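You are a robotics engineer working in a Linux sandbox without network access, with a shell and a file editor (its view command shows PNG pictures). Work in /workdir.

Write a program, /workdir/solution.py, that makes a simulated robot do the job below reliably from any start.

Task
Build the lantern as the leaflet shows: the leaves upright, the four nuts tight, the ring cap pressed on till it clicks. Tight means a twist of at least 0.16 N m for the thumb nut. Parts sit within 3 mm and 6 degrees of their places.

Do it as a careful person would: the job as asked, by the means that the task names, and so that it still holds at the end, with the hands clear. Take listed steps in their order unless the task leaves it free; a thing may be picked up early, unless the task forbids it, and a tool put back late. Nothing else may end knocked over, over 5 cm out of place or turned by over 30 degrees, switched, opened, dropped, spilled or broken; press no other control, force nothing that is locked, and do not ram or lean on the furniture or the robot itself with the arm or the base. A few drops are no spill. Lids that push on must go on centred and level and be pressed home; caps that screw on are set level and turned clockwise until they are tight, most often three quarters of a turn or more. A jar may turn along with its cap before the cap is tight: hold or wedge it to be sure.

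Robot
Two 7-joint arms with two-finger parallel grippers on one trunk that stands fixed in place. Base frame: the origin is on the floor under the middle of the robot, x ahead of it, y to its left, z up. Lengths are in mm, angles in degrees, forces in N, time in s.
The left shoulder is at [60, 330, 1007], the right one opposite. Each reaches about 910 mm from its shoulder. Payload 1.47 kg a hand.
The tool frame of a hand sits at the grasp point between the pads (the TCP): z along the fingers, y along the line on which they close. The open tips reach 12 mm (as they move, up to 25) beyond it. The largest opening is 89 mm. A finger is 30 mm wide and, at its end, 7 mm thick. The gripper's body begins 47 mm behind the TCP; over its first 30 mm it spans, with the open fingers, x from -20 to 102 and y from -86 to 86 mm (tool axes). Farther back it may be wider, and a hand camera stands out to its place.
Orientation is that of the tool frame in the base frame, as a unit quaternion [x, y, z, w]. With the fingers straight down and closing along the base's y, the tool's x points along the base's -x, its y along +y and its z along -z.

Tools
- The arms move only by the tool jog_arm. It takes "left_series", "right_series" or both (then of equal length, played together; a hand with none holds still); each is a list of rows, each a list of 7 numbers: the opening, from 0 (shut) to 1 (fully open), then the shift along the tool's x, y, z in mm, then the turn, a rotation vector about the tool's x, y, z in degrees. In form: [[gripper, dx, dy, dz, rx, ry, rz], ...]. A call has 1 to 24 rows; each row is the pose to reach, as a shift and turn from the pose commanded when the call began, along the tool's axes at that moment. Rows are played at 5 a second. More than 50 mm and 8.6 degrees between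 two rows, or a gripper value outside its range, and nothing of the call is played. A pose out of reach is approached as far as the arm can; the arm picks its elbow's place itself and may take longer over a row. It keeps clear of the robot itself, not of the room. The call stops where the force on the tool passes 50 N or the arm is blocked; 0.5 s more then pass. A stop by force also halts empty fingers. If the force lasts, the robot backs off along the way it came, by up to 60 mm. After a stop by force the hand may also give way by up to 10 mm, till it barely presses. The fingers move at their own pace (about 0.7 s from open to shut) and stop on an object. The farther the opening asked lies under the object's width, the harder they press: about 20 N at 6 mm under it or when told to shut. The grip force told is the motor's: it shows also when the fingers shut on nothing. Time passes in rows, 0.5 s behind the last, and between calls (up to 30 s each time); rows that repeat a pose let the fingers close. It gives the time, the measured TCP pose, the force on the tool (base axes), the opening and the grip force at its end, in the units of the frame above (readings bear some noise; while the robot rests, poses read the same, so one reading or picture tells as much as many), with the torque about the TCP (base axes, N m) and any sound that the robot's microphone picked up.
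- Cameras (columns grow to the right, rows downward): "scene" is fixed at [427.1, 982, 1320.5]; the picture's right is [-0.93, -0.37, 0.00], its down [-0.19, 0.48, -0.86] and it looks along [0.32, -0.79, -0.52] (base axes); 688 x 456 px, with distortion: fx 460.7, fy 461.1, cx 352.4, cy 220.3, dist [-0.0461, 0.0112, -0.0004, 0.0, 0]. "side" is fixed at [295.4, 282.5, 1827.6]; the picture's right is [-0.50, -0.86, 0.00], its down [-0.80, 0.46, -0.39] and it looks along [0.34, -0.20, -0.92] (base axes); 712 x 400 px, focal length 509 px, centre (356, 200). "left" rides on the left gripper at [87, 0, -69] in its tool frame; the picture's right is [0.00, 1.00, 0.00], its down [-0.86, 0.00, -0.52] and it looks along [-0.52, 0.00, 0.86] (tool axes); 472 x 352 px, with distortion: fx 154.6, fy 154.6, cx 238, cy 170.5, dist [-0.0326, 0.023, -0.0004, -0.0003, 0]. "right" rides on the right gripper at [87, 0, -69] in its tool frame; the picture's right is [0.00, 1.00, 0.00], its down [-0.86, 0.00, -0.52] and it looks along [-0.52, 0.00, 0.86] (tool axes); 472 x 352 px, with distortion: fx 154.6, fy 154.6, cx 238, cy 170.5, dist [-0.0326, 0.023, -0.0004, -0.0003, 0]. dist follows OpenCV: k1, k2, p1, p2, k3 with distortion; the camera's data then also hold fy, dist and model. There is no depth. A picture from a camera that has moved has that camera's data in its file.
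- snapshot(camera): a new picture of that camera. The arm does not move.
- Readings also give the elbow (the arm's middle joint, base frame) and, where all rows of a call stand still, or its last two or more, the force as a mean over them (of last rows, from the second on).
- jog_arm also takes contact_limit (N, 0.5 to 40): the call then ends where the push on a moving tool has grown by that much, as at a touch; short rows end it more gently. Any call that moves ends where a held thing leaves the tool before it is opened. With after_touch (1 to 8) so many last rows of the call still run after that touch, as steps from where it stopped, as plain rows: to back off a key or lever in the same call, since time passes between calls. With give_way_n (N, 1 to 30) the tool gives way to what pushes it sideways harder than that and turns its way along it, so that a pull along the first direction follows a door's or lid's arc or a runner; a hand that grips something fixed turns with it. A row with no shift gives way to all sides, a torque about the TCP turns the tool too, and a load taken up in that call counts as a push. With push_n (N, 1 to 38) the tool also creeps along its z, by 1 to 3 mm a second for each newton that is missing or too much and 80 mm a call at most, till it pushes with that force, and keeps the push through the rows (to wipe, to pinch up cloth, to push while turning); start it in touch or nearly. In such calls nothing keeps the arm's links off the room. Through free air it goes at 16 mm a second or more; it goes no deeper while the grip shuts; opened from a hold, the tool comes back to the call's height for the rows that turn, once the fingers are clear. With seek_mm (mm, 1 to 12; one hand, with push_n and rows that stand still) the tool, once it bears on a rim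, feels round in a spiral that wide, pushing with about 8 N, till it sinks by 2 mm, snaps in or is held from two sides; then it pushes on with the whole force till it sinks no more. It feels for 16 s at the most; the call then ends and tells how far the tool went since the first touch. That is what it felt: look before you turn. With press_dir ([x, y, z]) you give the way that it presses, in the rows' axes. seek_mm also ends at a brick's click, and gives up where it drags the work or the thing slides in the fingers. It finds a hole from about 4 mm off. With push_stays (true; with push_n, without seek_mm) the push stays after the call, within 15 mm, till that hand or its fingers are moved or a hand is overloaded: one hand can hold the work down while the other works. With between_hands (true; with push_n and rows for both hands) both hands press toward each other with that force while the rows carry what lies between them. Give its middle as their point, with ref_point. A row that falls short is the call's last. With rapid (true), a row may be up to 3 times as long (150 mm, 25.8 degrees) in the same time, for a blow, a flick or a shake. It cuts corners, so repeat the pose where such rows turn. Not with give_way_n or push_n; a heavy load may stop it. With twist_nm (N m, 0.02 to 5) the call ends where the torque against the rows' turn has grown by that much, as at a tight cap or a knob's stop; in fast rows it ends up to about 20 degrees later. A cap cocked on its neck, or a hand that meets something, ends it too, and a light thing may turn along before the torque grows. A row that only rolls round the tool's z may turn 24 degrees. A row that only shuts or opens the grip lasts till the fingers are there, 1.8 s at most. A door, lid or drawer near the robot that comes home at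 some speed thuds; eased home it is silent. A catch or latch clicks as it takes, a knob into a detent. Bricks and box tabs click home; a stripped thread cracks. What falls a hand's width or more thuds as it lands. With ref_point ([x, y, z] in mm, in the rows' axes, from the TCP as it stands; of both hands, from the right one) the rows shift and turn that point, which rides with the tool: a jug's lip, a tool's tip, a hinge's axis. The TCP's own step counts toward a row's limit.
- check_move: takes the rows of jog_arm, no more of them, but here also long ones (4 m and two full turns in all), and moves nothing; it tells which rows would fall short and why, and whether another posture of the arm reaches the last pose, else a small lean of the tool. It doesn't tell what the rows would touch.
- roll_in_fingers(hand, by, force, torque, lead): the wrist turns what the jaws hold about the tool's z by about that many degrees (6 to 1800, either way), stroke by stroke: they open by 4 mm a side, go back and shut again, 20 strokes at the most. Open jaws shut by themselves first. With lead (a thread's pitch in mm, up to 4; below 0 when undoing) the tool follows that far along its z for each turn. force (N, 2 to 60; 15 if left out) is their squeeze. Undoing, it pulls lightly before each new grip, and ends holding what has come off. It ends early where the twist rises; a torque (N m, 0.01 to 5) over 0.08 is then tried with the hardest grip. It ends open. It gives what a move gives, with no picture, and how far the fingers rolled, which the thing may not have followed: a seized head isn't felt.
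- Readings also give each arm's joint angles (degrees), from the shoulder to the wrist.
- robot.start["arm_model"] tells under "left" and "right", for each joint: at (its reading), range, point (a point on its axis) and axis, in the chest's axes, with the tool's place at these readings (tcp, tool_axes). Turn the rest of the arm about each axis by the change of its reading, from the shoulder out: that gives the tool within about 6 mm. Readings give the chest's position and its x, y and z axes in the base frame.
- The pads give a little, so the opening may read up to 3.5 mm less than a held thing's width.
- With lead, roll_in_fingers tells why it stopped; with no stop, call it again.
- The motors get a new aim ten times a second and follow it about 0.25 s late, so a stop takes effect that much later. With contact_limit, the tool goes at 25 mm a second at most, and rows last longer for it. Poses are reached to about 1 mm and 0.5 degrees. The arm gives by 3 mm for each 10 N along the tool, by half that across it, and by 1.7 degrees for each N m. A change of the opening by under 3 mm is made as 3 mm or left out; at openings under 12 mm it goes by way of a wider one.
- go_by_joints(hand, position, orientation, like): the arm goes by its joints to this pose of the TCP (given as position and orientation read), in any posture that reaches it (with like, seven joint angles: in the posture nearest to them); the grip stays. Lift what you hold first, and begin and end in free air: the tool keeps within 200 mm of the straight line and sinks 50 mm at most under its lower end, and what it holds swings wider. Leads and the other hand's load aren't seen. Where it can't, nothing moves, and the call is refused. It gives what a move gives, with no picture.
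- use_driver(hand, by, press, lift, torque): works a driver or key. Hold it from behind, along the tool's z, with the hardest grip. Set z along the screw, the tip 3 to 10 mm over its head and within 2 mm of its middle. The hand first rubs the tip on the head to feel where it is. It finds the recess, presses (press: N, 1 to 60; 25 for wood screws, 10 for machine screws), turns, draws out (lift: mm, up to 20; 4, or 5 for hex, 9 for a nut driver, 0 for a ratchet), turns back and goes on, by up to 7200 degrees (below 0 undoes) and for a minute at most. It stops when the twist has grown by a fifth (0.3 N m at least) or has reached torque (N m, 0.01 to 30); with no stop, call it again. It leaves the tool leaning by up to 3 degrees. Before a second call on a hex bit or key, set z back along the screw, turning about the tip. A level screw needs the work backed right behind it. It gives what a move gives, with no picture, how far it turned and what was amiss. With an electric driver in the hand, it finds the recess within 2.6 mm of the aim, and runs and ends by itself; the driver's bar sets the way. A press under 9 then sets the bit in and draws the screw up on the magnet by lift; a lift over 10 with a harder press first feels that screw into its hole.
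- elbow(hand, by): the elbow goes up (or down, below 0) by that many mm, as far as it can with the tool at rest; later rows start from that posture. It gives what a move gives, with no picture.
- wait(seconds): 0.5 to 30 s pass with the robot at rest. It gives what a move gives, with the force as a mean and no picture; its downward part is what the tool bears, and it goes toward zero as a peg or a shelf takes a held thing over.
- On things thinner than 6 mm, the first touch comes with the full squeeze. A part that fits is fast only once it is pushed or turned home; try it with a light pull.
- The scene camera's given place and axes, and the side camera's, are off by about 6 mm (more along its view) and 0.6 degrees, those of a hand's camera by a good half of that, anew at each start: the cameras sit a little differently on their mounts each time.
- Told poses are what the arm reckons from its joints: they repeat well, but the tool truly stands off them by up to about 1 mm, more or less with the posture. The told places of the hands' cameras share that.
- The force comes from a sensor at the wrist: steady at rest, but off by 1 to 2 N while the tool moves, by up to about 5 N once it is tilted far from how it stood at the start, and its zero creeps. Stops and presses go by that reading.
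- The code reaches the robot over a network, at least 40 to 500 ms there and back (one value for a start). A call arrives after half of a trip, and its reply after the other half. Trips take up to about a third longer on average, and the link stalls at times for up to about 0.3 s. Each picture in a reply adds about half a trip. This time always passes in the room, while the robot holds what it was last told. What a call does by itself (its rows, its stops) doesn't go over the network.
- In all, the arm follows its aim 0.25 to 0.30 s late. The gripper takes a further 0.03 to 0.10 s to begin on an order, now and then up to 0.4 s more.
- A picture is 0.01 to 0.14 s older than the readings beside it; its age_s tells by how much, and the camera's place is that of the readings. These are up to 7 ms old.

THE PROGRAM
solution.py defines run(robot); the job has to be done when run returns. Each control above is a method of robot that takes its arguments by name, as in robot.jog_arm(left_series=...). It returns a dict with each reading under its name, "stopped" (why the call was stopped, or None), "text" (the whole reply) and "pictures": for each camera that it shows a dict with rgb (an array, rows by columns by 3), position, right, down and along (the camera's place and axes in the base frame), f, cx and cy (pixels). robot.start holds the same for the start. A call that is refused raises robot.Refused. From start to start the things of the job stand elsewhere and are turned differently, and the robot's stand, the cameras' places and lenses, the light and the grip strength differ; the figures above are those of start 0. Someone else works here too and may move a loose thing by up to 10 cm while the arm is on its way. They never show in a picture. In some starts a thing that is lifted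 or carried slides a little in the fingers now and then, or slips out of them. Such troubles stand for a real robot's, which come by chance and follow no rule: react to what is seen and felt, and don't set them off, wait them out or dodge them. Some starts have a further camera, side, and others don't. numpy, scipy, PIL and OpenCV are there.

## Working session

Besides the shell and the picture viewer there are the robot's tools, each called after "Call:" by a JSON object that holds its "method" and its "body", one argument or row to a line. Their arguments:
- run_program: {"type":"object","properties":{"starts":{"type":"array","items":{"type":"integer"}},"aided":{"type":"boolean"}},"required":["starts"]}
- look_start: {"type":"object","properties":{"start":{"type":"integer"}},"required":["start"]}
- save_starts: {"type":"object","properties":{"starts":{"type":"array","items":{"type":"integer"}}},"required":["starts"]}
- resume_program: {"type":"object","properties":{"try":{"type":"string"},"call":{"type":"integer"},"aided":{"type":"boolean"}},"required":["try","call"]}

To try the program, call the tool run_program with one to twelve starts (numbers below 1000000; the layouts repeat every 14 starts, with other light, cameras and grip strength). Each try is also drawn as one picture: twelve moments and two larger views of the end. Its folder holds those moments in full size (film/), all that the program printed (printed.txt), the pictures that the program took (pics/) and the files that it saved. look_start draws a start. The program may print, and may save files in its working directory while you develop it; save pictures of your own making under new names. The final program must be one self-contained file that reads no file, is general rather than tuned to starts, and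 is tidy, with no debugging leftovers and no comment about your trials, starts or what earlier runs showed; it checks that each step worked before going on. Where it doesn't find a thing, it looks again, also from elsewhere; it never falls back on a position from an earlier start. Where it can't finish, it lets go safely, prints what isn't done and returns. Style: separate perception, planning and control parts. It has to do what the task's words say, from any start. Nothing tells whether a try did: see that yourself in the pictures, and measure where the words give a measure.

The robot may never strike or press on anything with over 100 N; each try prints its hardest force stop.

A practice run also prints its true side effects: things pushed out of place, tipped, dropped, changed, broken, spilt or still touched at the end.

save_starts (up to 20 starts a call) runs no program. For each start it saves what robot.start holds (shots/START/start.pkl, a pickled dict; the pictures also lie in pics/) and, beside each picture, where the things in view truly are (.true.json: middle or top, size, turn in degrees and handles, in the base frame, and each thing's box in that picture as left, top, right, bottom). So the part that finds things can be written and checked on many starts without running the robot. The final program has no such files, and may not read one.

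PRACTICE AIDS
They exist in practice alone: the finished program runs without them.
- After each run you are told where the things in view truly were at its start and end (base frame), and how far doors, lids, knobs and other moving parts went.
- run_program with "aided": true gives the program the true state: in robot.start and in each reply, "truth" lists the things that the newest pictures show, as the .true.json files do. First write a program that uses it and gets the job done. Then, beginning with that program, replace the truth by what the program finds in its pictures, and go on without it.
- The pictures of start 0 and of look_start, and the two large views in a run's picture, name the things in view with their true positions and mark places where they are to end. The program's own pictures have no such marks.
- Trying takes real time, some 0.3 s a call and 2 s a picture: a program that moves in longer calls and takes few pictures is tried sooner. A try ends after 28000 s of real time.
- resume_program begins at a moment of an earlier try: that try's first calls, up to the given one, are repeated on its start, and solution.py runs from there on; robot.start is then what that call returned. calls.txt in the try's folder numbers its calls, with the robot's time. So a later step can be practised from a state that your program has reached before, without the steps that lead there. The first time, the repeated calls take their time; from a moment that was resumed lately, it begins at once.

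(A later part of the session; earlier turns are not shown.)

```bash
cd /workdir && wc -l src/*.py && wc -l runs/020_start71/log.txt && cat runs/020_start71/log.txt | cut -c1-220 | head -150
```

```text
    91 src/00_head.py
   265 src/10_kit.py
   265 src/20_see.py
   361 src/30_find.py
   200 src/35_scene.py
   603 src/40_plan.py
   240 src/50_control.py
   335 src/60_skills.py
   206 src/70_job.py
  2566 total
443 runs/020_start71/log.txt
RESUMED /workdir/runs/019_start71/log.txt
  confirm roof [741.29 -65.77 740.    -0.     0.    83.83] moved [-0.02  0.22 -0.  ] sup 0.86
  confirm post [ 685.79 -229.21  746.     -0.04   -0.06   12.28] moved [-0.11  0.23 -0.  ] sup 0.77
  confirm post [ 772.59 -277.12  746.     -0.14    0.02   12.93] moved [-0.05  0.09 -0.  ] sup 0.75
  confirm post [ 700.74 -293.14  746.      0.12   -0.03   13.  ] moved [-0.12  0.27 -0.  ] sup 0.76
  confirm pane [736.43 562.71 745.97   1.01   0.05   3.03] moved [ 0.72 -1.41 -0.04] sup 0.83
  confirm pane [737.87 515.29 746.     1.04   0.06   2.03] moved [ 0.36 -0.19 -0.  ] sup 0.75
  confirm pane [740.48 466.73 745.96   0.92  -0.1    2.45] moved [ 0.98 -1.26 -0.03] sup 0.74
  confirm dish [616.34 602.41 740.    -0.    -0.    -0.  ] moved [0.15 0.47 0.  ] sup 0.78
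  confirm nut [601.1  370.16 740.     0.    -0.     0.  ] moved [-0.01 -0.27  0.  ] sup 0.92
  confirm nut [598.68 138.34 740.     0.    -0.     0.  ] moved [ 0.07  0.   -0.  ] sup 0.84
  confirm base [716.15 206.4  740.    -0.    -0.    10.38] moved [-0.06 -0.03 -0.  ] sup 0.91
  sighting post [ 823.63 -246.5   751.91   89.67] score 0.86 sup 0.89
  sighting post [ 823.54 -246.49  752.09   89.7 ] score 0.75 sup 0.89
  sighting post [ 823.5  -246.49  752.17   89.84] score 0.60 sup 0.89
  sighting post [ 823.76 -246.5   751.68   90.14] score 0.60 sup 0.89
  sighting post [ 823.56 -246.49  752.06   89.83] score 0.53 sup 0.89
  sighting post [793.94 -61.99 757.81  99.59] score 0.53 sup 0.28
  sighting post [679.8  -61.71 758.57  90.19] score 0.55 sup 0.23
  sighting post [ 759.49 -179.45  820.92    3.82] score 0.65 sup 0.09
  sighting post [768.27 436.61 820.4    0.06] score 0.59 sup 0.13
  sighting post [768.3  436.64 820.4    0.1 ] score 0.60 sup 0.12
  sighting post [822.62 409.35 808.4    0.06] score 0.54 sup 0.15
  sighting post [826.88 417.72 820.4    0.05] score 0.53 sup 0.14
  sighting post [815.59 399.99 820.4    0.01] score 0.54 sup 0.11
  sighting post [776.79 437.63 808.4    0.05] score 0.53 sup 0.09
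  sighting post [718.82 -92.96 812.4    0.06] score 0.54 sup 0.07
  sighting post [715.34 300.27 824.39   0.15] score 0.55 sup 0.05
  sighting post [ 782.6  -170.63  812.4     0.09] score 0.51 sup 0.08
  sighting post [ 780.17 -170.07  820.4     0.06] score 0.52 sup 0.05
  sighting pane [743.89 421.75 813.62  10.25] score 0.54 sup 0.56
  sighting pane [744.15 421.71 815.11  10.29] score 0.53 sup 0.57
  sighting pane [743.9  421.72 813.57  10.21] score 0.49 sup 0.56
  sighting pane [744.33 421.83 816.03  10.26] score 0.45 sup 0.56
  sighting pane [745.5  421.56 816.44   8.49] score 0.53 sup 0.44
  sighting pane [743.8  422.56 824.82   9.99] score 0.47 sup 0.44
  sighting pane [745.51 421.72 817.16   8.39] score 0.49 sup 0.42
  sighting pane [743.73 423.97 808.98   5.9 ] score 0.44 sup 0.29
  sighting pane [767.27 422.84 808.54   8.17] score 0.36 sup 0.37
  sighting pane [768.94 421.73 817.46   1.82] score 0.39 sup 0.30
  sighting nut [589.73 281.43 745.25 180.  ] score 0.73 sup 0.81
  sighting nut [728.87 317.62 751.4   90.  ] score 0.79 sup 0.71
  sighting nut [590.15 281.63 749.75   0.  ] score 0.80 sup 0.61
  sighting nut [729.18 318.11 749.75   0.  ] score 0.81 sup 0.38
  sighting nut [602.74 369.36 756.78   0.92] score 0.41 sup 0.49
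  sighting nut [601.37 369.92 750.79 176.39] score 0.40 sup 0.46
  sighting nut [595.81 285.6  767.75   0.  ] score 0.31 sup 0.25
  sighting nut [727.68 290.2  769.4   90.  ] score 0.30 sup 0.15
  wick 0.0023389573623014987
  wick 0.005240611439328895
  wick 0.0020620833686834216
  wick 0.006908056411611048
  wick 0.0
  wick 0.0004713238492177382
  wick 0.0030720379622116794
  wick 0.010533592795561904
  sighting candle [514.52 218.49 775.     0.  ] score 0.91 sup 0.72
  sighting candle [803.28 235.73 781.78  98.87] score 0.39 sup 0.47
  sighting candle [673.74 583.84 793.     0.  ] score 0.34 sup 0.43
  sighting candle [628.42 554.63 793.     0.  ] score 0.31 sup 0.34
  sighting candle [482.55 170.73 775.     0.  ] score 0.36 sup 0.22
  sighting candle [490.56 531.34 775.     0.  ] score 0.36 sup 0.18
  sighting candle [764.38 619.6  793.     0.  ] score 0.30 sup 0.19
  sighting candle [ 516.52 -410.94  775.      0.  ] score 0.37 sup 0.09
  sighting candle [578.49  81.5  797.     0.  ] score 0.30 sup 0.05
EXAMINE post [ 823.7  -246.55  751.91] lean 90
  sighting post [ 823.75 -246.61  751.74   89.67] score 0.87 sup 0.84
  sighting post [ 823.68 -246.61  751.88   89.65] score 0.81 sup 0.84
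  sighting post [ 823.7  -246.61  751.84   89.81] score 0.69 sup 0.84
  sighting post [ 823.95 -247.26  751.86   89.86] score 0.57 sup 0.71
  sighting post [ 808.45 -222.68  766.51   75.98] score 0.59 sup 0.30
  sighting post [801.28 -76.29 758.9   89.94] score 0.59 sup 0.21
  sighting post [ 699.91 -268.95  820.4     0.22] score 0.57 sup 0.16
  sighting post [822.8  409.48 808.4    0.05] score 0.55 sup 0.15
  sighting post [768.06 437.02 820.4    0.06] score 0.54 sup 0.12
  sighting post [784.08 453.33 808.4    0.05] score 0.52 sup 0.14
  sighting post [815.92 400.25 820.4    0.01] score 0.54 sup 0.11
  sighting post [826.02 416.87 820.4    0.09] score 0.54 sup 0.11
  sighting post [768.61 438.38 820.4    0.02] score 0.51 sup 0.08
  sighting post [718.93 299.78 824.4    0.08] score 0.54 sup 0.05
EXAMINE pane [744.41 421.45 813.53] lean 10
  sighting pane [744.32 421.39 813.56  10.06] score 0.61 sup 0.66
  sighting pane [744.31 421.37 813.48  10.09] score 0.60 sup 0.65
  sighting pane [744.31 421.38 813.48  10.06] score 0.55 sup 0.66
  sighting pane [744.35 421.41 813.75  10.03] score 0.48 sup 0.66
  sighting pane [744.34 421.4  813.68  10.04] score 0.48 sup 0.65
  sighting pane [744.43 421.28 813.53  10.02] score 0.57 sup 0.52
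  sighting pane [744.51 421.25 813.5   10.01] score 0.56 sup 0.53
  sighting pane [742.54 420.42 805.45   1.17] score 0.48 sup 0.32
EXAMINE nut [589.78 281.88 745.25] lean 180
  off r t 600.0 [ 487.7  160.1 1050. ] d [ 2.86 -0.57  0.2 ] F [ 0.3 -0.1  0.1] M [0.02 0.04 0.02] w 88.8
  off r t 632.7 [ 417.3 -429.2 1049.9] d [-2.7  0.8 -0.1] F [0.2 0.1 0.2] M [-0.02  0.01  0.  ] w 88.8
  sighting nut [589.38 281.68 745.25 180.  ] score 0.80 sup 0.75
  sighting nut [589.82 282.03 749.75   0.  ] score 0.86 sup 0.66
  sighting nut [604.75 367.9  763.25 180.  ] score 0.50 sup 0.47
  sighting nut [606.05 367.09 767.75   0.  ] score 0.52 sup 0.41
  sighting nut [591.58 283.23 751.36 178.39] score 0.38 sup 0.50
  sighting nut [600.48 142.86 756.65  77.7 ] score 0.38 sup 0.34
  sighting nut [596.31 285.36 767.75   0.  ] score 0.41 sup 0.29
  sighting nut [724.88 318.97 771.75   0.  ] score 0.37 sup 0.21
  sighting nut [601.11 153.46 771.75   0.  ] score 0.39 sup 0.19
  sighting nut [597.48 286.3  771.75   0.  ] score 0.33 sup 0.22
EXAMINE nut [728.98 317.41 751.4 ] lean 90
  sighting nut [729.09 317.86 751.4   90.  ] score 0.82 sup 0.63
  sighting nut [729.4  318.22 749.75   0.  ] score 0.87 sup 0.41
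  sighting nut [599.99 370.98 747.47 172.08] score 0.53 sup 0.56
  sighting nut [606.13 367.12 767.75   0.  ] score 0.56 sup 0.34
  sighting nut [724.43 317.44 769.4   90.  ] score 0.43 sup 0.35
  sighting nut [597.59 286.05 770.1   48.  ] score 0.39 sup 0.32
  sighting nut [723.22 317.84 767.75   0.  ] score 0.47 sup 0.23
  sighting nut [596.34 285.45 767.75   0.  ] score 0.41 sup 0.25
  sighting nut [598.88 139.17 750.64   3.52] score 0.35 sup 0.29
  sighting nut [722.78 322.74 771.75   0.  ] score 0.38 sup 0.16
  sighting nut [597.56 286.32 771.75   0.  ] score 0.32 sup 0.20
EXAMINE candle [514.45 218.41 775.  ] lean 0
  wick 0.0007319096641473866
  wick 0.0011172119818897354
  wick 0.004079805772045942
  wick 0.001867636553440799
  wick 0.0037338923801523128
  wick 0.0
  wick 0.028685011744619827
  wick 0.0005876363902612124
  sighting candle [514.54 218.34 775.     0.  ] score 0.81 sup 0.75
  sighting candle [623.66 574.14 793.     0.  ] score 0.33 sup 0.35
  sighting candle [620.91 551.22 793.     0.  ] score 0.30 sup 0.28
  sighting candle [867.08 553.85 793.     0.  ] score 0.31 sup 0.21
  sighting candle [606.02 637.66 793.     0.  ] score 0.34 sup 0.16
  sighting candle [538.62 659.75 775.     0.  ] score 0.38 sup 0.11
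  sighting candle [ 515.37 -411.75  775.      0.  ] score 0.35 sup 0.10
  sighting candle [623.32 657.09 775.     0.  ] score 0.33 sup 0.11
  sighting candle [682.45 636.69 793.     0.  ] score 0.31 sup 0.09
  confirm roof [741.3  -65.92 740.     0.     0.    83.82] moved [-0.03 -0.08  0.  ] sup 0.85
  confirm post [ 685.59 -229.82  746.     -0.18    0.08   13.16] moved [-0.39 -0.65 -0.  ] sup 0.78
  confirm post [ 772.69 -277.4   746.     -0.22    0.     12.91] moved [-0.11 -0.1   0.  ] sup 0.71
  confirm post [ 700.5  -293.85  746.     -0.07    0.07   13.3 ] moved [-0.16 -0.58 -0.  ] sup 0.79
  confirm pane [735.59 562.77 745.97   0.85   0.22   2.97] moved [-0.56 -0.11 -0.  ] sup 0.79
  confirm pane [737.45 515.55 746.     1.11   0.16   2.27] moved [-0.28 -0.15 -0.  ] sup 0.70
  confirm pane [740.14 467.02 745.97   0.82   0.04   2.54] moved [-0.65 -0.14 -0.01] sup 0.65
  confirm dish [616.18 602.37 740.     0.     0.    -0.  ] moved [-0.02 -0.1   0.  ] sup 0.76
  confirm nut [600.86 370.31 740.    -0.    -0.     0.  ] moved [-0.25 -0.01 -0.  ] sup 0.90
  confirm nut [598.56 138.37 740.     0.     0.     0.  ] moved [-0.25  0.02 -0.  ] sup 0.88
  confirm post [ 844.45 -305.47  751.38  -82.42   60.46   84.95] moved [-0.15 -0.05  0.  ] sup 0.76
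  confirm pane [733.92 418.6  755.04  -2.35   9.84   2.27] moved [-0.26 -0.51  0.06] sup 0.66
  confirm nut [589.14 281.76 755.    -0.03 180.     0.  ] moved [-0.24  0.08  0.  ] sup 0.74
  confirm nut [719.62 314.93 751.4  -16.53  88.89  16.53] moved [-0.48  0.84 -0.  ] sup 0.69
  confirm candle [514.47 218.31 740.    -0.     0.    -0.  ] moved [-0.06 -0.03 -0.  ] sup 0.75
  confirm base [716.13 206.44 740.    -0.    -0.    10.35] moved [-0.14  0.01 -0.  ] sup 0.87
  off r t 892.1 [ 679.1 -249.5  968.2] d [-0.9  0.5 -1.8] F [-0.1 -0.5  0.2] M [ 0.06 -0.02  0.04] w 88.8
  off r t 896.0 [ 558.7 -199.4  961. ] d [-1.3  0.6 -2. ] F [-0.3 -0.2 -0.2] M [ 0.02 -0.06  0.01] w 88.8
```

```bash
cd /workdir && cat src/00_head.py src/10_kit.py
```

```text
"""Builds the leaf lantern with two arms.

Parts of this file: frames, the kit's shapes, perception, planning, control, the job.
Lengths are in mm, angles in degrees, forces in N. A pose is a 4 x 4 matrix.
"""
import itertools

import cv2
import numpy as np
from scipy import ndimage
from scipy.optimize import linear_sum_assignment
from scipy.spatial import KDTree
from scipy.spatial.transform import Rotation

# ======================================================================================
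# Frames
# ======================================================================================

UP = np.array([0.0, 0.0, 1.0])


def pose(position=(0, 0, 0), rotation=None):
    T = np.eye(4)
    T[:3, 3] = position
    if rotation is not None:
        T[:3, :3] = rotation
    return T


def turn(vector):
    """Rotation matrix of a rotation vector."""
    return cv2.Rodrigues(np.radians(np.asarray(vector, float)))[0]


def turn_vector(R):
    return Rotation.from_matrix(R[:3, :3]).as_rotvec(degrees=True)


def upright(x, y, z, yaw=0.0):
    return pose((x, y, z), turn((0, 0, yaw)))


def inverse(T):
    return pose(-T[:3, :3].T @ T[:3, 3], T[:3, :3].T)


def apply(T, points):
    return np.asarray(points, float) @ T[:3, :3].T + T[:3, 3]


def shifted(T, shift):
    """T moved by a shift that is given in the frame that T is told in."""
    return pose(T[:3, 3] + np.asarray(shift, float), T[:3, :3])


def raised(T, height):
    return shifted(T, (0, 0, height))


def yaw_of(T):
    return float(np.degrees(np.arctan2(T[1, 0], T[0, 0])))


def lean_of(T):
    return float(np.degrees(np.arccos(np.clip(T[2, 2], -1, 1))))


def wrap(angle, period=360.0):
    return (angle + period / 2) % period - period / 2


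def unit(v):
    return v / np.maximum(np.linalg.norm(v, axis=-1, keepdims=True), 1e-9)


def direction(heading):
    return np.array([np.cos(np.radians(heading)), np.sin(np.radians(heading)), 0.0])


def distance(A, B):
    return float(np.linalg.norm(A[:3, 3] - B[:3, 3]))


def angle_between(A, B):
    return float(np.degrees(np.arccos(np.clip(((A[:3, :3] * B[:3, :3]).sum() - 1) / 2, -1, 1))))


def tool_pose(position, heading, tilt=0.0):
    """Fingers down, the camera on the side of `heading`, the finger tips swung that way by `tilt`."""
    return pose(position, turn((0, 0, heading)) @ turn((0, -tilt, 0)) @ np.diag([1.0, -1.0, -1.0]))


# ======================================================================================
# Shapes of the kit's parts and of the grippers
# ======================================================================================

TABLE = 740.0
BASE_THICK, ROOF_THICK, POCKET = 22.0, 10.0, 5.0
ROD_OFFSET, ROD_TOP = 58.0, 163.0
POST_HEIGHT, PANE_HEIGHT, NUT_HEIGHT = 125.0, 119.0, 15.0
RACK_THICK, RACK_FLOOR = 18.0, 6.0
CHIMNEY_TOP, STUD_TOP = 60.0, 68.0
THREAD_PITCH = 1.0
FULL_OPENING = 88.8
CORNERS = ((-1, -1), (1, -1), (1, 1), (-1, 1))
BOX_CORNERS = np.array(list(itertools.product((-1, 1), repeat=3)))


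def line_samples(a, b, pitch, outward):
    """Rows of (point, tangent, outward direction) along a straight edge."""
    length = np.linalg.norm(b - a)
    n = int(np.clip(round(length / pitch), 2, 24))
    s = ((np.arange(n) + 1) / (n + 1))[:, None]
    return np.hstack([a + s * (b - a), np.tile((b - a) / length, (n, 1)), np.tile(outward, (n, 1))])


def circle_samples(centre, radius, pitch):
    n = int(np.clip(round(2 * np.pi * radius / pitch), 12, 40))
    t = np.arange(n) * 2 * np.pi / n
    radial = np.stack([np.cos(t), np.sin(t), 0 * t], 1)
    return np.hstack([centre + radius * radial, np.cross(UP, radial), radial])


class Box:
    """A solid; `material` is what it looks like, None if its outline isn't to be used."""

    def __init__(self, centre, half, material=None):
        self.centre, self.half, self.material = np.array(centre, float), np.array(half, float), material

    def moved(self, T):
        return Box(apply(T, self.centre), np.abs(T[:3, :3]) @ self.half, self.material)

    def hull(self, grow=0.0):
        return self.centre + (self.half + grow) * BOX_CORNERS

    def skin(self, pitch):
        axes = [np.linspace(-h, h, int(2 * h / pitch) + 2) for h in self.half]
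        points = np.stack(np.meshgrid(*axes), -1).reshape(-1, 3)
        return self.centre + points[(np.abs(points) > self.half - 1e-6).any(1)]

    def gap(self, points):
        d = np.abs(points - self.centre) - self.half
        return np.linalg.norm(np.maximum(d, 0), axis=1) + np.minimum(d.max(1), 0)

    def hides(self, points, eye, grow):
        half = np.maximum(self.half + grow, 0.05)
        start, step = points - self.centre, eye - points
        step = np.where(np.abs(step) < 1e-9, 1e-9, step)
        a, b = (-half - start) / step, (half - start) / step
        return np.maximum(np.minimum(a, b).max(1), 0) < np.minimum(np.maximum(a, b).min(1), 1)

    def outline(self, eye, pitch):
        sight, edges = eye - self.centre, []
        for k, (si, sj) in itertools.product(range(3), CORNERS):
            i, j = (k + 1) % 3, (k + 2) % 3
            if self.half[k] > 3 and (si * sight[i] > self.half[i]) != (sj * sight[j] > self.half[j]):
                outward = si * np.eye(3)[i] + sj * np.eye(3)[j]
                middle, along = self.centre + outward * self.half, np.eye(3)[k] * self.half
                edges.append(line_samples(middle - along, middle + along, pitch, outward))
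        return edges


class Cone:
    """An upright solid of radius r0 at the height z0 and r1 at z1."""

    def __init__(self, z0, r0, z1, r1, material=None, x=0.0, y=0.0, rims=(True, True)):
        self.z0, self.r0, self.z1, self.r1, self.material, self.rims = z0, r0, z1, r1, material, rims
        self.axis, self.slope = np.array([x, y, 0.0]), (r1 - r0) / (z1 - z0)

    def moved(self, T):
        x, y, z = apply(T, self.axis)
        return Cone(self.z0 + z, self.r0, self.z1 + z, self.r1, self.material, x, y, self.rims)

    def hull(self, grow=0.0):
        return np.vstack([circle_samples(self.axis + z * UP, r + grow, 1e3)[:, :3]
                          for z, r in ((self.z0 - grow, self.r0), (self.z1 + grow, self.r1))])

    def skin(self, pitch):
        heights = np.linspace(self.z0, self.z1, int((self.z1 - self.z0) / pitch) + 2)
        rings = [(z, self.r0 + self.slope * (z - self.z0)) for z in heights] + [(self.z1, self.r1 / 2)]
        return np.vstack([circle_samples(self.axis + z * UP, r, pitch)[::1 if r > 4 else 3, :3] for z, r in rings])

    def gap(self, points):
        p = points - self.axis
        z = np.clip(p[:, 2], self.z0, self.z1)
        d = np.stack([(np.hypot(p[:, 0], p[:, 1]) - self.r0 - self.slope * (z - self.z0)) / np.hypot(1, self.slope),
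                      np.maximum(self.z0 - p[:, 2], p[:, 2] - self.z1)], 1)
        return np.linalg.norm(np.maximum(d, 0), axis=1) + np.minimum(d.max(1), 0)

    def hides(self, points, eye, grow):
        start, step = points - self.axis, eye - points
        dz = np.where(np.abs(step[:, 2]) < 1e-9, 1e-9, step[:, 2])
        a, b = (self.z0 - grow - start[:, 2]) / dz, (self.z1 + grow - start[:, 2]) / dz
        enter, leave = np.maximum(np.minimum(a, b), 0), np.minimum(np.maximum(a, b), 1)
        r, dr = self.r0 + grow + self.slope * (start[:, 2] - self.z0), self.slope * dz
        A = (step[:, :2] ** 2).sum(1) - dr ** 2
        B = (start[:, :2] * step[:, :2]).sum(1) - r * dr
        C = (start[:, :2] ** 2).sum(1) - r ** 2
        nearest = np.clip(-B / np.maximum(A, 1e-9), enter, leave)
        return (enter < leave) & (np.min([A * t * t + 2 * B * t + C for t in (enter, nearest, leave)], 0) < 0)

    def outline(self, eye, pitch):
        sight, edges = eye - self.axis, []
        radius = self.r0 + self.slope * (sight[2] - self.z0)
        ends = ((self.z0, self.r0, sight[2] < self.z0), (self.z1, self.r1, sight[2] > self.z1))
        for z, r, face_seen in itertools.compress(ends, self.rims):
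            rim = circle_samples(self.axis + z * UP, r, pitch)
            edges.append(rim[(rim[:, 6:] @ sight > radius) != face_seen])
        aside = np.hypot(sight[0], sight[1])
        if aside > abs(radius) and self.z1 - self.z0 > 6:
            for sign in (-1, 1):
                radial = direction(np.degrees(np.arctan2(sight[1], sight[0]) + sign * np.arccos(radius / aside)))
                edges.append(line_samples(self.axis + self.r0 * radial + self.z0 * UP,
                                          self.axis + self.r1 * radial + self.z1 * UP, pitch, radial))
        return edges


class Hoop(Box):
    """A ring of wire that stands upright and fills this box."""

    def moved(self, T):
        box = super().moved(T)
        return Hoop(box.centre, box.half, self.material)

    def hides(self, points, eye, grow):
        return np.zeros(len(points), bool)

    def outline(self, eye, pitch):
        wire, level = self.half.min(), np.eye(3)[self.half[:2].argmax()]
        angles = np.radians(np.arange(-50, 231, 20))[:, None]
        middle = self.centre + (self.half[2] - wire) * (np.cos(angles) * level + np.sin(angles) * UP)
        tangent = np.cos(angles) * UP - np.sin(angles) * level
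        aside = unit(np.cross(tangent, eye - middle))
        return [np.hstack([middle + sign * wire * aside, tangent, sign * aside]) for sign in (-1, 1)]


class Shape:
    """Solids and dark holes (x, y, z, radius) in a frame at the middle of the part's foot.
    Holes open upward, but for those in the foot."""

    def __init__(self, solids, holes=(), count=1, symmetry=0):
        self.solids, self.holes, self.count, self.symmetry = solids, holes, count, symmetry
        self.hull = np.vstack([solid.hull() for solid in solids])
        self.skin = np.vstack([solid.skin(8.0) for solid in solids])
        self.height = self.hull[:, 2].max()
        self.radius = np.hypot(self.hull[:, 0], self.hull[:, 1]).max()
        self.middle = max(solids, key=lambda solid: np.ptp(solid.hull(), axis=0).prod()).hull().mean(0)

    def flipped(self, where):
        """The pose `where`, turned end over end about the middle."""
        return where @ pose(self.middle, turn(180 * direction(45))) @ pose(-self.middle)

    def resting(self, rotation, height=0.0):
        """The pose in which the shape rests at that height, so turned, with its middle over the origin."""
        T = pose(rotation=rotation) @ pose(-self.middle)
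        return raised(T, height - apply(T, self.hull)[:, 2].min())

    def joined(self, other, seat):
        """This shape with another one mounted on it, at right angles."""
        return Shape(self.solids + [solid.moved(seat) for solid in other.solids], symmetry=self.symmetry)

    def outline(self, eye, pitch):
        """Pairs of (material, samples) for the edges that may show from `eye`."""
        edges = [(s.material, e) for s in self.solids if s.material for e in s.outline(eye, pitch)]
        return edges + [("hole", circle_samples(np.array([x, y, z]), r, pitch)) for x, y, z, r in self.holes
                        if (eye[2] - z if z else -eye[2]) > 0.3 * np.hypot(eye[0] - x, eye[1] - y)]


SHAPES = {
    "base": Shape([Box((0, 0, 10.8), (76.8, 76.8, 10.8), "wood")]
                  + [Cone(24, 2.6, ROD_TOP, 2.6, "steel", a * ROD_OFFSET, b * ROD_OFFSET, (False, False))
                     for a, b in CORNERS], symmetry=90),
    "roof": Shape([Box((0, 0, 4.8), (76.8, 76.8, 4.8), "wood"), Cone(10, 43, 32, 18, "copper", rims=(True, False)),
                   Cone(32, 18, CHIMNEY_TOP, 18, "metal", rims=(False, True)),
                   Cone(CHIMNEY_TOP, 8, STUD_TOP, 8, "metal", rims=(False, True))],
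                  [(a * ROD_OFFSET, b * ROD_OFFSET, ROOF_THICK, 3.4) for a, b in CORNERS], symmetry=90),
    "post": Shape([Box((0, 0, 62.4), (11.7, 11.7, 62.4), "wood")], [(0, 0, z, 3.6) for z in (0, POST_HEIGHT)], 4, 360),
    "pane": Shape([Box((0, 0, 59.5), (49.3, 1.5, 59.4), "film")], count=4, symmetry=180),
    "dish": Shape([Cone(0, 26.8, 20, 26.8, "brass")]),
    "candle": Shape([Cone(0, 20.6, 70, 20.6, "wax"), Cone(70, 1, 77, 1)]),
    "nut": Shape([Cone(0, 7.5, 4.5, 7.5, "brass", rims=(True, False)), Cone(4.5, 11.4, NUT_HEIGHT, 11.4, "brass")],
                 [(0, 0, z, 2.85) for z in (0, NUT_HEIGHT)], 4),
    "cap": Shape([Cone(0, 24.9, 8.7, 24.9, "copper"), Cone(8.7, 24.9, 24, 6),
                  Hoop((0, 0, 39.5), (15.5, 1.5, 15.5), "brass")], [(0, 0, 0, 8)], symmetry=180),
    "post rack": Shape([Box((0, 0, 9), (33, 33, 9))]),
    "pane rack": Shape([Box((0, 0, 9), (64, 34, 9))]),
}

RACKED = ("post", "pane")
SMALL = ("dish", "candle", "nut", "cap")

# Where each part belongs, in the base's frame, in the leaflet's order.
POST_FOOT = BASE_THICK - POCKET
ROOF_FOOT = POST_FOOT + POST_HEIGHT
SEATS = {
    "dish": [upright(0, 0, POST_FOOT)],
    "candle": [upright(0, 0, POST_FOOT + 4)],
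    "post": [upright(0, 0, POST_FOOT, yaw) @ upright(-ROD_OFFSET, -ROD_OFFSET, 0) for yaw in range(0, 360, 90)],
    "pane": [upright(0, 0, BASE_THICK, yaw) @ upright(0, ROD_OFFSET, 0) for yaw in range(0, 360, 90)],
    "roof": [upright(0, 0, ROOF_FOOT)],
    "nut": [upright(a * ROD_OFFSET, b * ROD_OFFSET, ROOF_FOOT + ROOF_THICK) for a, b in CORNERS],
    "cap": [upright(0, 0, ROOF_FOOT + CHIMNEY_TOP)],
}

# How high over its seat a part rests before it is screwed or pressed home.
RESTS_AT = {"nut": 5.5, "cap": 1.0}

HAND_CAMERA = Box((70, 0, -82), (33, 45, 34))


def tip_reach(opening):
    """How far the finger tips stand beyond the TCP; they swing on 55 mm links."""
    return np.sqrt(55.0 ** 2 - (35.5 - (FULL_OPENING - opening) / 2) ** 2) - 30.0


def gripper_solids(opening):
    """Body, knuckles and fingers in the tool frame."""
    tip, half = tip_reach(opening), opening / 2
    solids = [Box((0, 0, -61), (29, 50, 14)), Box((0, 0, -160), (39, 52, 85))]
    for side in (-1, 1):
        solids += [Box((0, side * (half + 4), tip - 19), (15, 4, 19)),
                   Box((0, side * (half + 13), tip - 42), (14, 13, 12)),
                   Box((0, side * (half + 22), tip - 62), (15, 20, 14))]
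    return solids


class Part:
    """A thing of the job. While `hand` names a hand, `pose` is told in that hand's tool frame."""

    def __init__(self, kind, where, shape=None):
        self.kind, self.shape, self.pose, self.hand = kind, shape or SHAPES[kind], where, None

    def pose_in(self, tools):
        return tools[self.hand] @ self.pose if self.hand else self.pose

    def own_axes(self):
        """The frame in which the part's freedom is told, in its own. For a held part this lies at the TCP,
        with z along the part and y along the line on which the fingers close; for a fallen one it is level."""
        if not self.hand:
            return pose(self.shape.middle, self.pose[:3, :3].T) if self.fallen else np.eye(4)
        tool = inverse(self.pose)
        x = unit(np.cross(tool[:3, 1], UP))
        return pose(tool[:3, 3], np.array([x, np.cross(UP, x), UP]).T)

    @property
    def xy(self):
        return self.pose[:2, 3]

    @property
    def middle(self):
        return apply(self.pose, self.shape.middle)

    @property
    def fallen(self):
        return not self.hand and lean_of(self.pose) > (45 if self.kind == "pane" else 15)
```

```bash
cd /workdir && cat src/20_see.py
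```

```text
# ======================================================================================
# Perception: pictures, and fitting shapes to their edges
# ======================================================================================

def ramp(values, low, high):
    return np.clip((values - low) / (high - low), 0, 1)


def structure_tensor(image):
    smooth = cv2.GaussianBlur(image, (0, 0), 0.8)
    dx, dy = (cv2.Sobel(smooth, -1, *order, scale=0.125) for order in ((1, 0), (0, 1)))
    return np.dstack([(dx * dx).sum(2), (dx * dy).sum(2), (dy * dy).sum(2)])


class Camera:
    """What is learnt about one camera: how it sits off its told place, and the table's colour in it."""

    def __init__(self, name):
        self.name, self.offset, self.table_tint = name, np.eye(4), None


def told_pose(picture):
    u, _, v = np.linalg.svd(np.array([picture["right"], picture["down"], picture["along"]]).T)
    return pose(picture["position"], u @ v)


class View:
    """One picture, with the poses and openings of both hands at its time."""

    def __init__(self, camera, picture, tools, openings):
        self.camera, self.tools, self.openings = camera, tools, openings
        self.told, self.nudge = told_pose(picture), np.eye(4)
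        self.focal = np.array([picture["f"], picture.get("fy", picture["f"])])
        self.centre = np.array([picture["cx"], picture["cy"]]) - 0.5
        self.lens = np.asarray(picture.get("dist", np.zeros(5)), float)
        self.image = cv2.GaussianBlur(picture["rgb"].astype(np.float32), (0, 0), 0.5)
        self.size = np.array(self.image.shape[1::-1])
        self.maps = {}

    @property
    def pose(self):
        return self.told @ self.camera.offset @ self.nudge

    def pixels(self, local):
        """Pixels of points that are given in the camera's frame."""
        flat = np.clip(local[:, :2] / np.maximum(local[:, 2:], 1e-3), -2.2, 2.2)
        x, y = flat[:, 0], flat[:, 1]
        k1, k2, p1, p2, k3 = self.lens
        rr = x * x + y * y
        r2 = np.minimum(rr, 1.3 * ((self.size / 2 / self.focal) ** 2).sum())
        gain = 1 + r2 * (k1 + r2 * (k2 + r2 * k3))
        bent = np.stack([x * gain + 2 * p1 * x * y + p2 * (rr + 2 * x * x),
                         y * gain + 2 * p2 * x * y + p1 * (rr + 2 * y * y)], 1)
        return bent * self.focal + self.centre

    def project(self, points, border=2):
        """Pixels of points of the room, and which of them lie in the picture."""
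        local = apply(inverse(self.pose), points)
        pixels = self.pixels(local)
        return pixels, (local[:, 2] > 10) & ((pixels >= border) & (pixels <= self.size - 1 - border)).all(1)

    def obstacles(self, parts, clear=("film",)):
        """Triples of (owner, pose, solid) for the grippers and for the parts, but for what can be seen through."""
        found = [(None, self.tools[side], solid) for side in self.tools for solid in gripper_solids(self.openings[side])]
        found += [(None, self.tools[side], HAND_CAMERA) for side in self.tools if side != self.camera.name]
        for part in parts:
            where = part.pose_in(self.tools)
            found += [(part, where, solid) for solid in part.shape.solids if solid.material not in clear]
        return found

    def sees(self, points, obstacles, owner=None):
        """Which points lie in the picture with nothing in front of them."""
        seen, eye = self.project(points, 4)[1], self.pose[:3, 3]
        frame = None
        for part, where, solid in obstacles:
            if where is not frame:
                frame, back = where, inverse(where)
                local, local_eye = apply(back, points), apply(back, eye)
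            seen &= ~solid.hides(local, local_eye, -0.5 if part is owner and part else 1.5)
        return seen

    def uncovered(self, parts, grow=3.0):
        """Mask of the pixels that show neither a gripper nor one of the parts."""
        mask, back = np.ones(self.image.shape[:2], np.uint8), inverse(self.pose)
        for _, where, solid in self.obstacles(parts, clear=()):
            local = apply(back @ where, solid.hull(grow))
            if local[:, 2].max() > 20:
                local[:, 2] = np.maximum(local[:, 2], 5)
                cv2.fillConvexPoly(mask, cv2.convexHull(np.round(self.pixels(local)).astype(np.int32)), 0)
        return mask.astype(np.float32)

    def read(self, picture, pixels):
        """Values of a picture or map at pixels, given in an array of any shape."""
        flat = np.asarray(pixels, np.float32).reshape(-1, 2)
        padded = np.zeros((-(-max(len(flat), 1) // 256) * 256, 2), np.float32)
        padded[:len(flat)] = flat
        values = cv2.remap(picture, padded.reshape(-1, 256, 2), None, cv2.INTER_LINEAR, borderMode=cv2.BORDER_REPLICATE)
        return values.reshape(len(padded), -1)[:len(flat)].reshape(pixels.shape[:-1] + picture.shape[2:])

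    def tints(self):
        """Redness, yellowness and lightness of each pixel, as logarithms."""
        r, g, b = np.log(cv2.GaussianBlur(self.image, (0, 0), 0.6) + 6).transpose(2, 0, 1)
        return np.dstack([r - g, g - b, g])

    def map(self, name):
        """How much each pixel looks like a material (0 to 1); colours are taken against the table's."""
        if not self.maps:
            tints = self.tints()
            like_table = np.abs(tints[..., :2] - self.camera.table_tint[:2]).sum(2) < 0.05
            like_table &= tints[..., 2] > self.camera.table_tint[2] - 0.7
            table = np.median(tints[like_table], 0) if like_table.sum() > 500 else self.camera.table_tint
            red, yellow, light = (tints - table).astype(np.float32).transpose(2, 0, 1)
            lit = ramp(light, -1.9, -1.5)
            leaf = ramp(red - yellow, 0.2, 0.32) * ramp(red, 0.35, 0.45)
            self.maps = {
                "light": light,
                "table": ramp(np.abs(red) + np.abs(yellow) - 0.15 * np.minimum(-light, 0.5).clip(0), 0.09, 0.05)
                * ramp(light, -0.9, -0.6),
                "paper": ramp(yellow, -0.06, -0.11) * ramp(red, -0.14, -0.09) * ramp(light, -0.6, -0.35),
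                "wood": ramp(red, 0.11, 0.18) * ramp(red, 0.44, 0.36) * ramp(yellow, 0.36, 0.25)
                * ramp(light, -0.2, -0.45) * lit,
                "brass": np.maximum(ramp(yellow - 0.9 * red, 0.08, 0.22) * lit,
                                    ramp(light, 0.15, 0.3) * ramp(yellow - red, 0.03, 0.1)),
                "copper": ramp(red, 0.28, 0.38) * ramp(yellow, 0.12, 0.24) * ramp(yellow - red, 0.2, 0.08),
                "amber": np.maximum(ramp(yellow, 0.17, 0.3) * ramp(red, 0.12, 0.19), leaf),
                "leaf": leaf,
                "hole": ramp(light, -0.5, -1.6),
                "thin and dark": cv2.morphologyEx(np.ascontiguousarray(light), cv2.MORPH_BLACKHAT, np.ones((5, 5))),
                "tensor": structure_tensor(self.image),
            }
        return self.maps.get(name)


def learn_table_tint(camera, views):
    """The table's colour in this camera: the commonest one where the table top is expected."""
    spots = np.array([(x, y, TABLE) for x in range(520, 920, 10) for y in range(-400, 560, 10)], float)
    tints = []
    for view in views:
        pixels, inside = view.project(spots)
        inside &= view.read(view.uncovered([]), pixels) > 0.9
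        tints.append(view.read(view.tints(), pixels[inside]))
    tints = np.vstack(tints)
    tints = tints[tints[:, 2] > np.percentile(tints[:, 2], 30)]
    tint = np.median(tints, 0)
    for width in (0.15, 0.08, 0.05):
        tint = np.median(tints[np.abs(tints[:, :2] - tint[:2]).sum(1) < width], 0)
    camera.table_tint = tint


class Edges:
    """Where the outline of a part is expected in a view, and how far from there the picture's edges lie."""

    def __init__(self, view, part, obstacles, reach):
        where, back = part.pose_in(view.tools), inverse(view.pose)
        eye = apply(inverse(where), view.pose[:3, 3])
        groups = part.shape.outline(eye, 2.5 * np.linalg.norm(eye) / view.focal[0])
        samples = np.vstack([edge for _, edge in groups] or [np.zeros((0, 9))])
        materials = np.repeat([material for material, _ in groups], [len(edge) for _, edge in groups])
        seen = view.sees(apply(where, samples[:, :3]), obstacles, part)
        samples, materials = samples[seen], materials[seen]
        self.view, self.part, self.count, self.materials = view, part, len(samples), materials
        self.points = apply(where, samples[:, :3])
        self.local = apply(back, self.points)
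        self.pixels = view.pixels(self.local)
        image_of = lambda vectors: view.pixels(self.local + vectors @ (back @ where)[:3, :3].T) - self.pixels
        along = unit(image_of(samples[:, 3:6]))
        across = along[:, ::-1] * (1, -1)
        self.across = across * np.where((across * image_of(samples[:, 6:])).sum(1) < 0, -1, 1)[:, None]
        self.miss, self.weight = self.search(along, reach) if self.count else (np.zeros(0), np.zeros(0))

    def search(self, along, reach):
        view, steps = self.view, np.arange(-reach - 2, reach + 2.01, 0.5)
        line = self.pixels[:, None] + self.across[:, None] * steps[None, :, None]
        profile = np.mean([view.read(view.image, line + k * along[:, None]) for k in (-1, 0, 1)], 0)
        contrast = np.linalg.norm(profile[:, 4:] - profile[:, :-4], axis=2)
        steps, line = steps[2:-2], line[:, 2:-2]
        fits = np.ones_like(contrast)
        for material in set(self.materials):
            chosen = self.materials == material
            if view.map(material) is not None:
                inner, outer = (view.read(view.map(material), line[chosen] + k * self.across[chosen, None]) for k in (-2, 2))
                fits[chosen] = 0.25 + 0.75 * ramp(inner - outer, 0.0, 0.5)
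        peaks = np.zeros_like(contrast)
        peaks[:, 1:-1] = (contrast[:, 1:-1] >= contrast[:, :-2]) & (contrast[:, 1:-1] > contrast[:, 2:])
        merit = peaks * np.sqrt(contrast) * fits * np.exp(-0.5 * (steps / (reach + 0.5)) ** 2)
        rows, best = np.arange(self.count), np.clip(merit.argmax(1), 1, len(steps) - 2)
        before, peak, after = (contrast[rows, best + k] for k in (-1, 0, 1))
        miss = steps[best] + np.clip(0.25 * (before - after) / np.minimum(before - 2 * peak + after, -1e-6), -0.25, 0.25)
        full = np.where(self.materials == "wax", 22.0, 45.0)
        weight = ramp(peak / full, 0.2, 1.0) * fits[rows, best] * (merit.max(1) > 0)
        return miss, weight * np.where(self.materials == "steel", 0.4, 1.0)

    def slopes(self):
        """Change of each sample's place across its edge for each mm that it moves in the camera's frame."""
        return np.stack([((self.view.pixels(self.local + 0.01 * axis) - self.pixels) * self.across).sum(1) * 100
                         for axis in np.eye(3)], 1)


def twist_rows(points, slopes):
    """Derivatives by a shift (mm) and by a turn (degrees) about the origin."""
    return np.hstack([slopes, np.radians(np.cross(points, slopes))])


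RIGID = (0, 0, 0, 0, 0, 0)
ON_TABLE = (15, 15, 0, 0, 0, 15)
ARM_SLACK = (0.35, 0.35, 0.35, 0.05, 0.05, 0.05)
MOUNT_SLACK = (4, 4, 4, 0.4, 0.4, 0.4)


def fit(views, freedom, scenery=(), reaches=(6, 3, 1.5, 1.5), slack=None, calibrate=False):
    """Move parts till their outlines lie on the edges in the views.

    `freedom` gives for each part how far it may be off: three shifts and three turns along its own axes.
    `slack` gives the same for the views that may move; with `calibrate` the cameras' seats are fitted too. `scenery` may hide the parts.
    """
    unknowns = dict(freedom)
    unknowns.update(slack or {})
    unknowns.update({view.camera: MOUNT_SLACK for view in views if calibrate})
    column = {thing: slice(6 * i, 6 * i + 6) for i, thing in enumerate(unknowns)}
    stiffness = np.maximum(np.concatenate([np.asarray(s, float) for s in unknowns.values()]), 1e-4) ** -2
    moved, everything = np.zeros(len(stiffness)), list(dict.fromkeys([*freedom, *scenery]))
    for reach in reaches:
        blocks = []
        for view in views:
            obstacles = view.obstacles(everything)
            for part in freedom:
                edges = Edges(view, part, obstacles, reach)
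                if edges.count < 3:
                    continue
                slopes = edges.slopes()
                frame = part.pose_in(view.tools) @ part.own_axes()
                rows = {part: twist_rows(apply(inverse(frame), edges.points), slopes @ view.pose[:3, :3].T @ frame[:3, :3])}
                rows.update({thing: -twist_rows(edges.local, slopes) for thing in (view, view.camera) if thing in column})
                columns = np.concatenate([np.arange(len(moved))[column[thing]] for thing in rows])
                blocks.append((columns, np.hstack(list(rows.values())), edges.miss, edges.weight))
        step = np.zeros(len(moved))
        for scale in (reach, reach / 2, reach / 3, reach / 3):
            normal, pull = np.diag(stiffness), -stiffness * moved
            for columns, J, miss, weight in blocks:
                w = 1.5 * weight / (1 + ((miss - J @ step[columns]) / scale) ** 2) ** 2
                normal[np.ix_(columns, columns)] += J.T @ (J * w[:, None])
                pull[columns] += J.T @ (w * miss)
            step = np.linalg.solve(normal, pull)
        moved += step
        for thing in unknowns:
            change = pose(step[column[thing]][:3], turn(step[column[thing]][3:]))
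            if isinstance(thing, Part):
                thing.pose = thing.pose @ thing.own_axes() @ change @ inverse(thing.own_axes())
            elif isinstance(thing, View):
                thing.nudge = thing.nudge @ change
            else:
                thing.offset = thing.offset @ change


def support(views, part, scenery=()):
    """The share of the part's visible outline that the pictures bear out."""
    found = count = 0
    for view in views:
        edges = Edges(view, part, view.obstacles(dict.fromkeys([part, *scenery])), 2.5)
        used = edges.materials != "steel"
        found += (ramp(edges.weight, 0.1, 0.4) * ramp(np.abs(edges.miss), 1.3, 0.7))[used].sum()
        count += used.sum()
    return found / max(count, 12)
```

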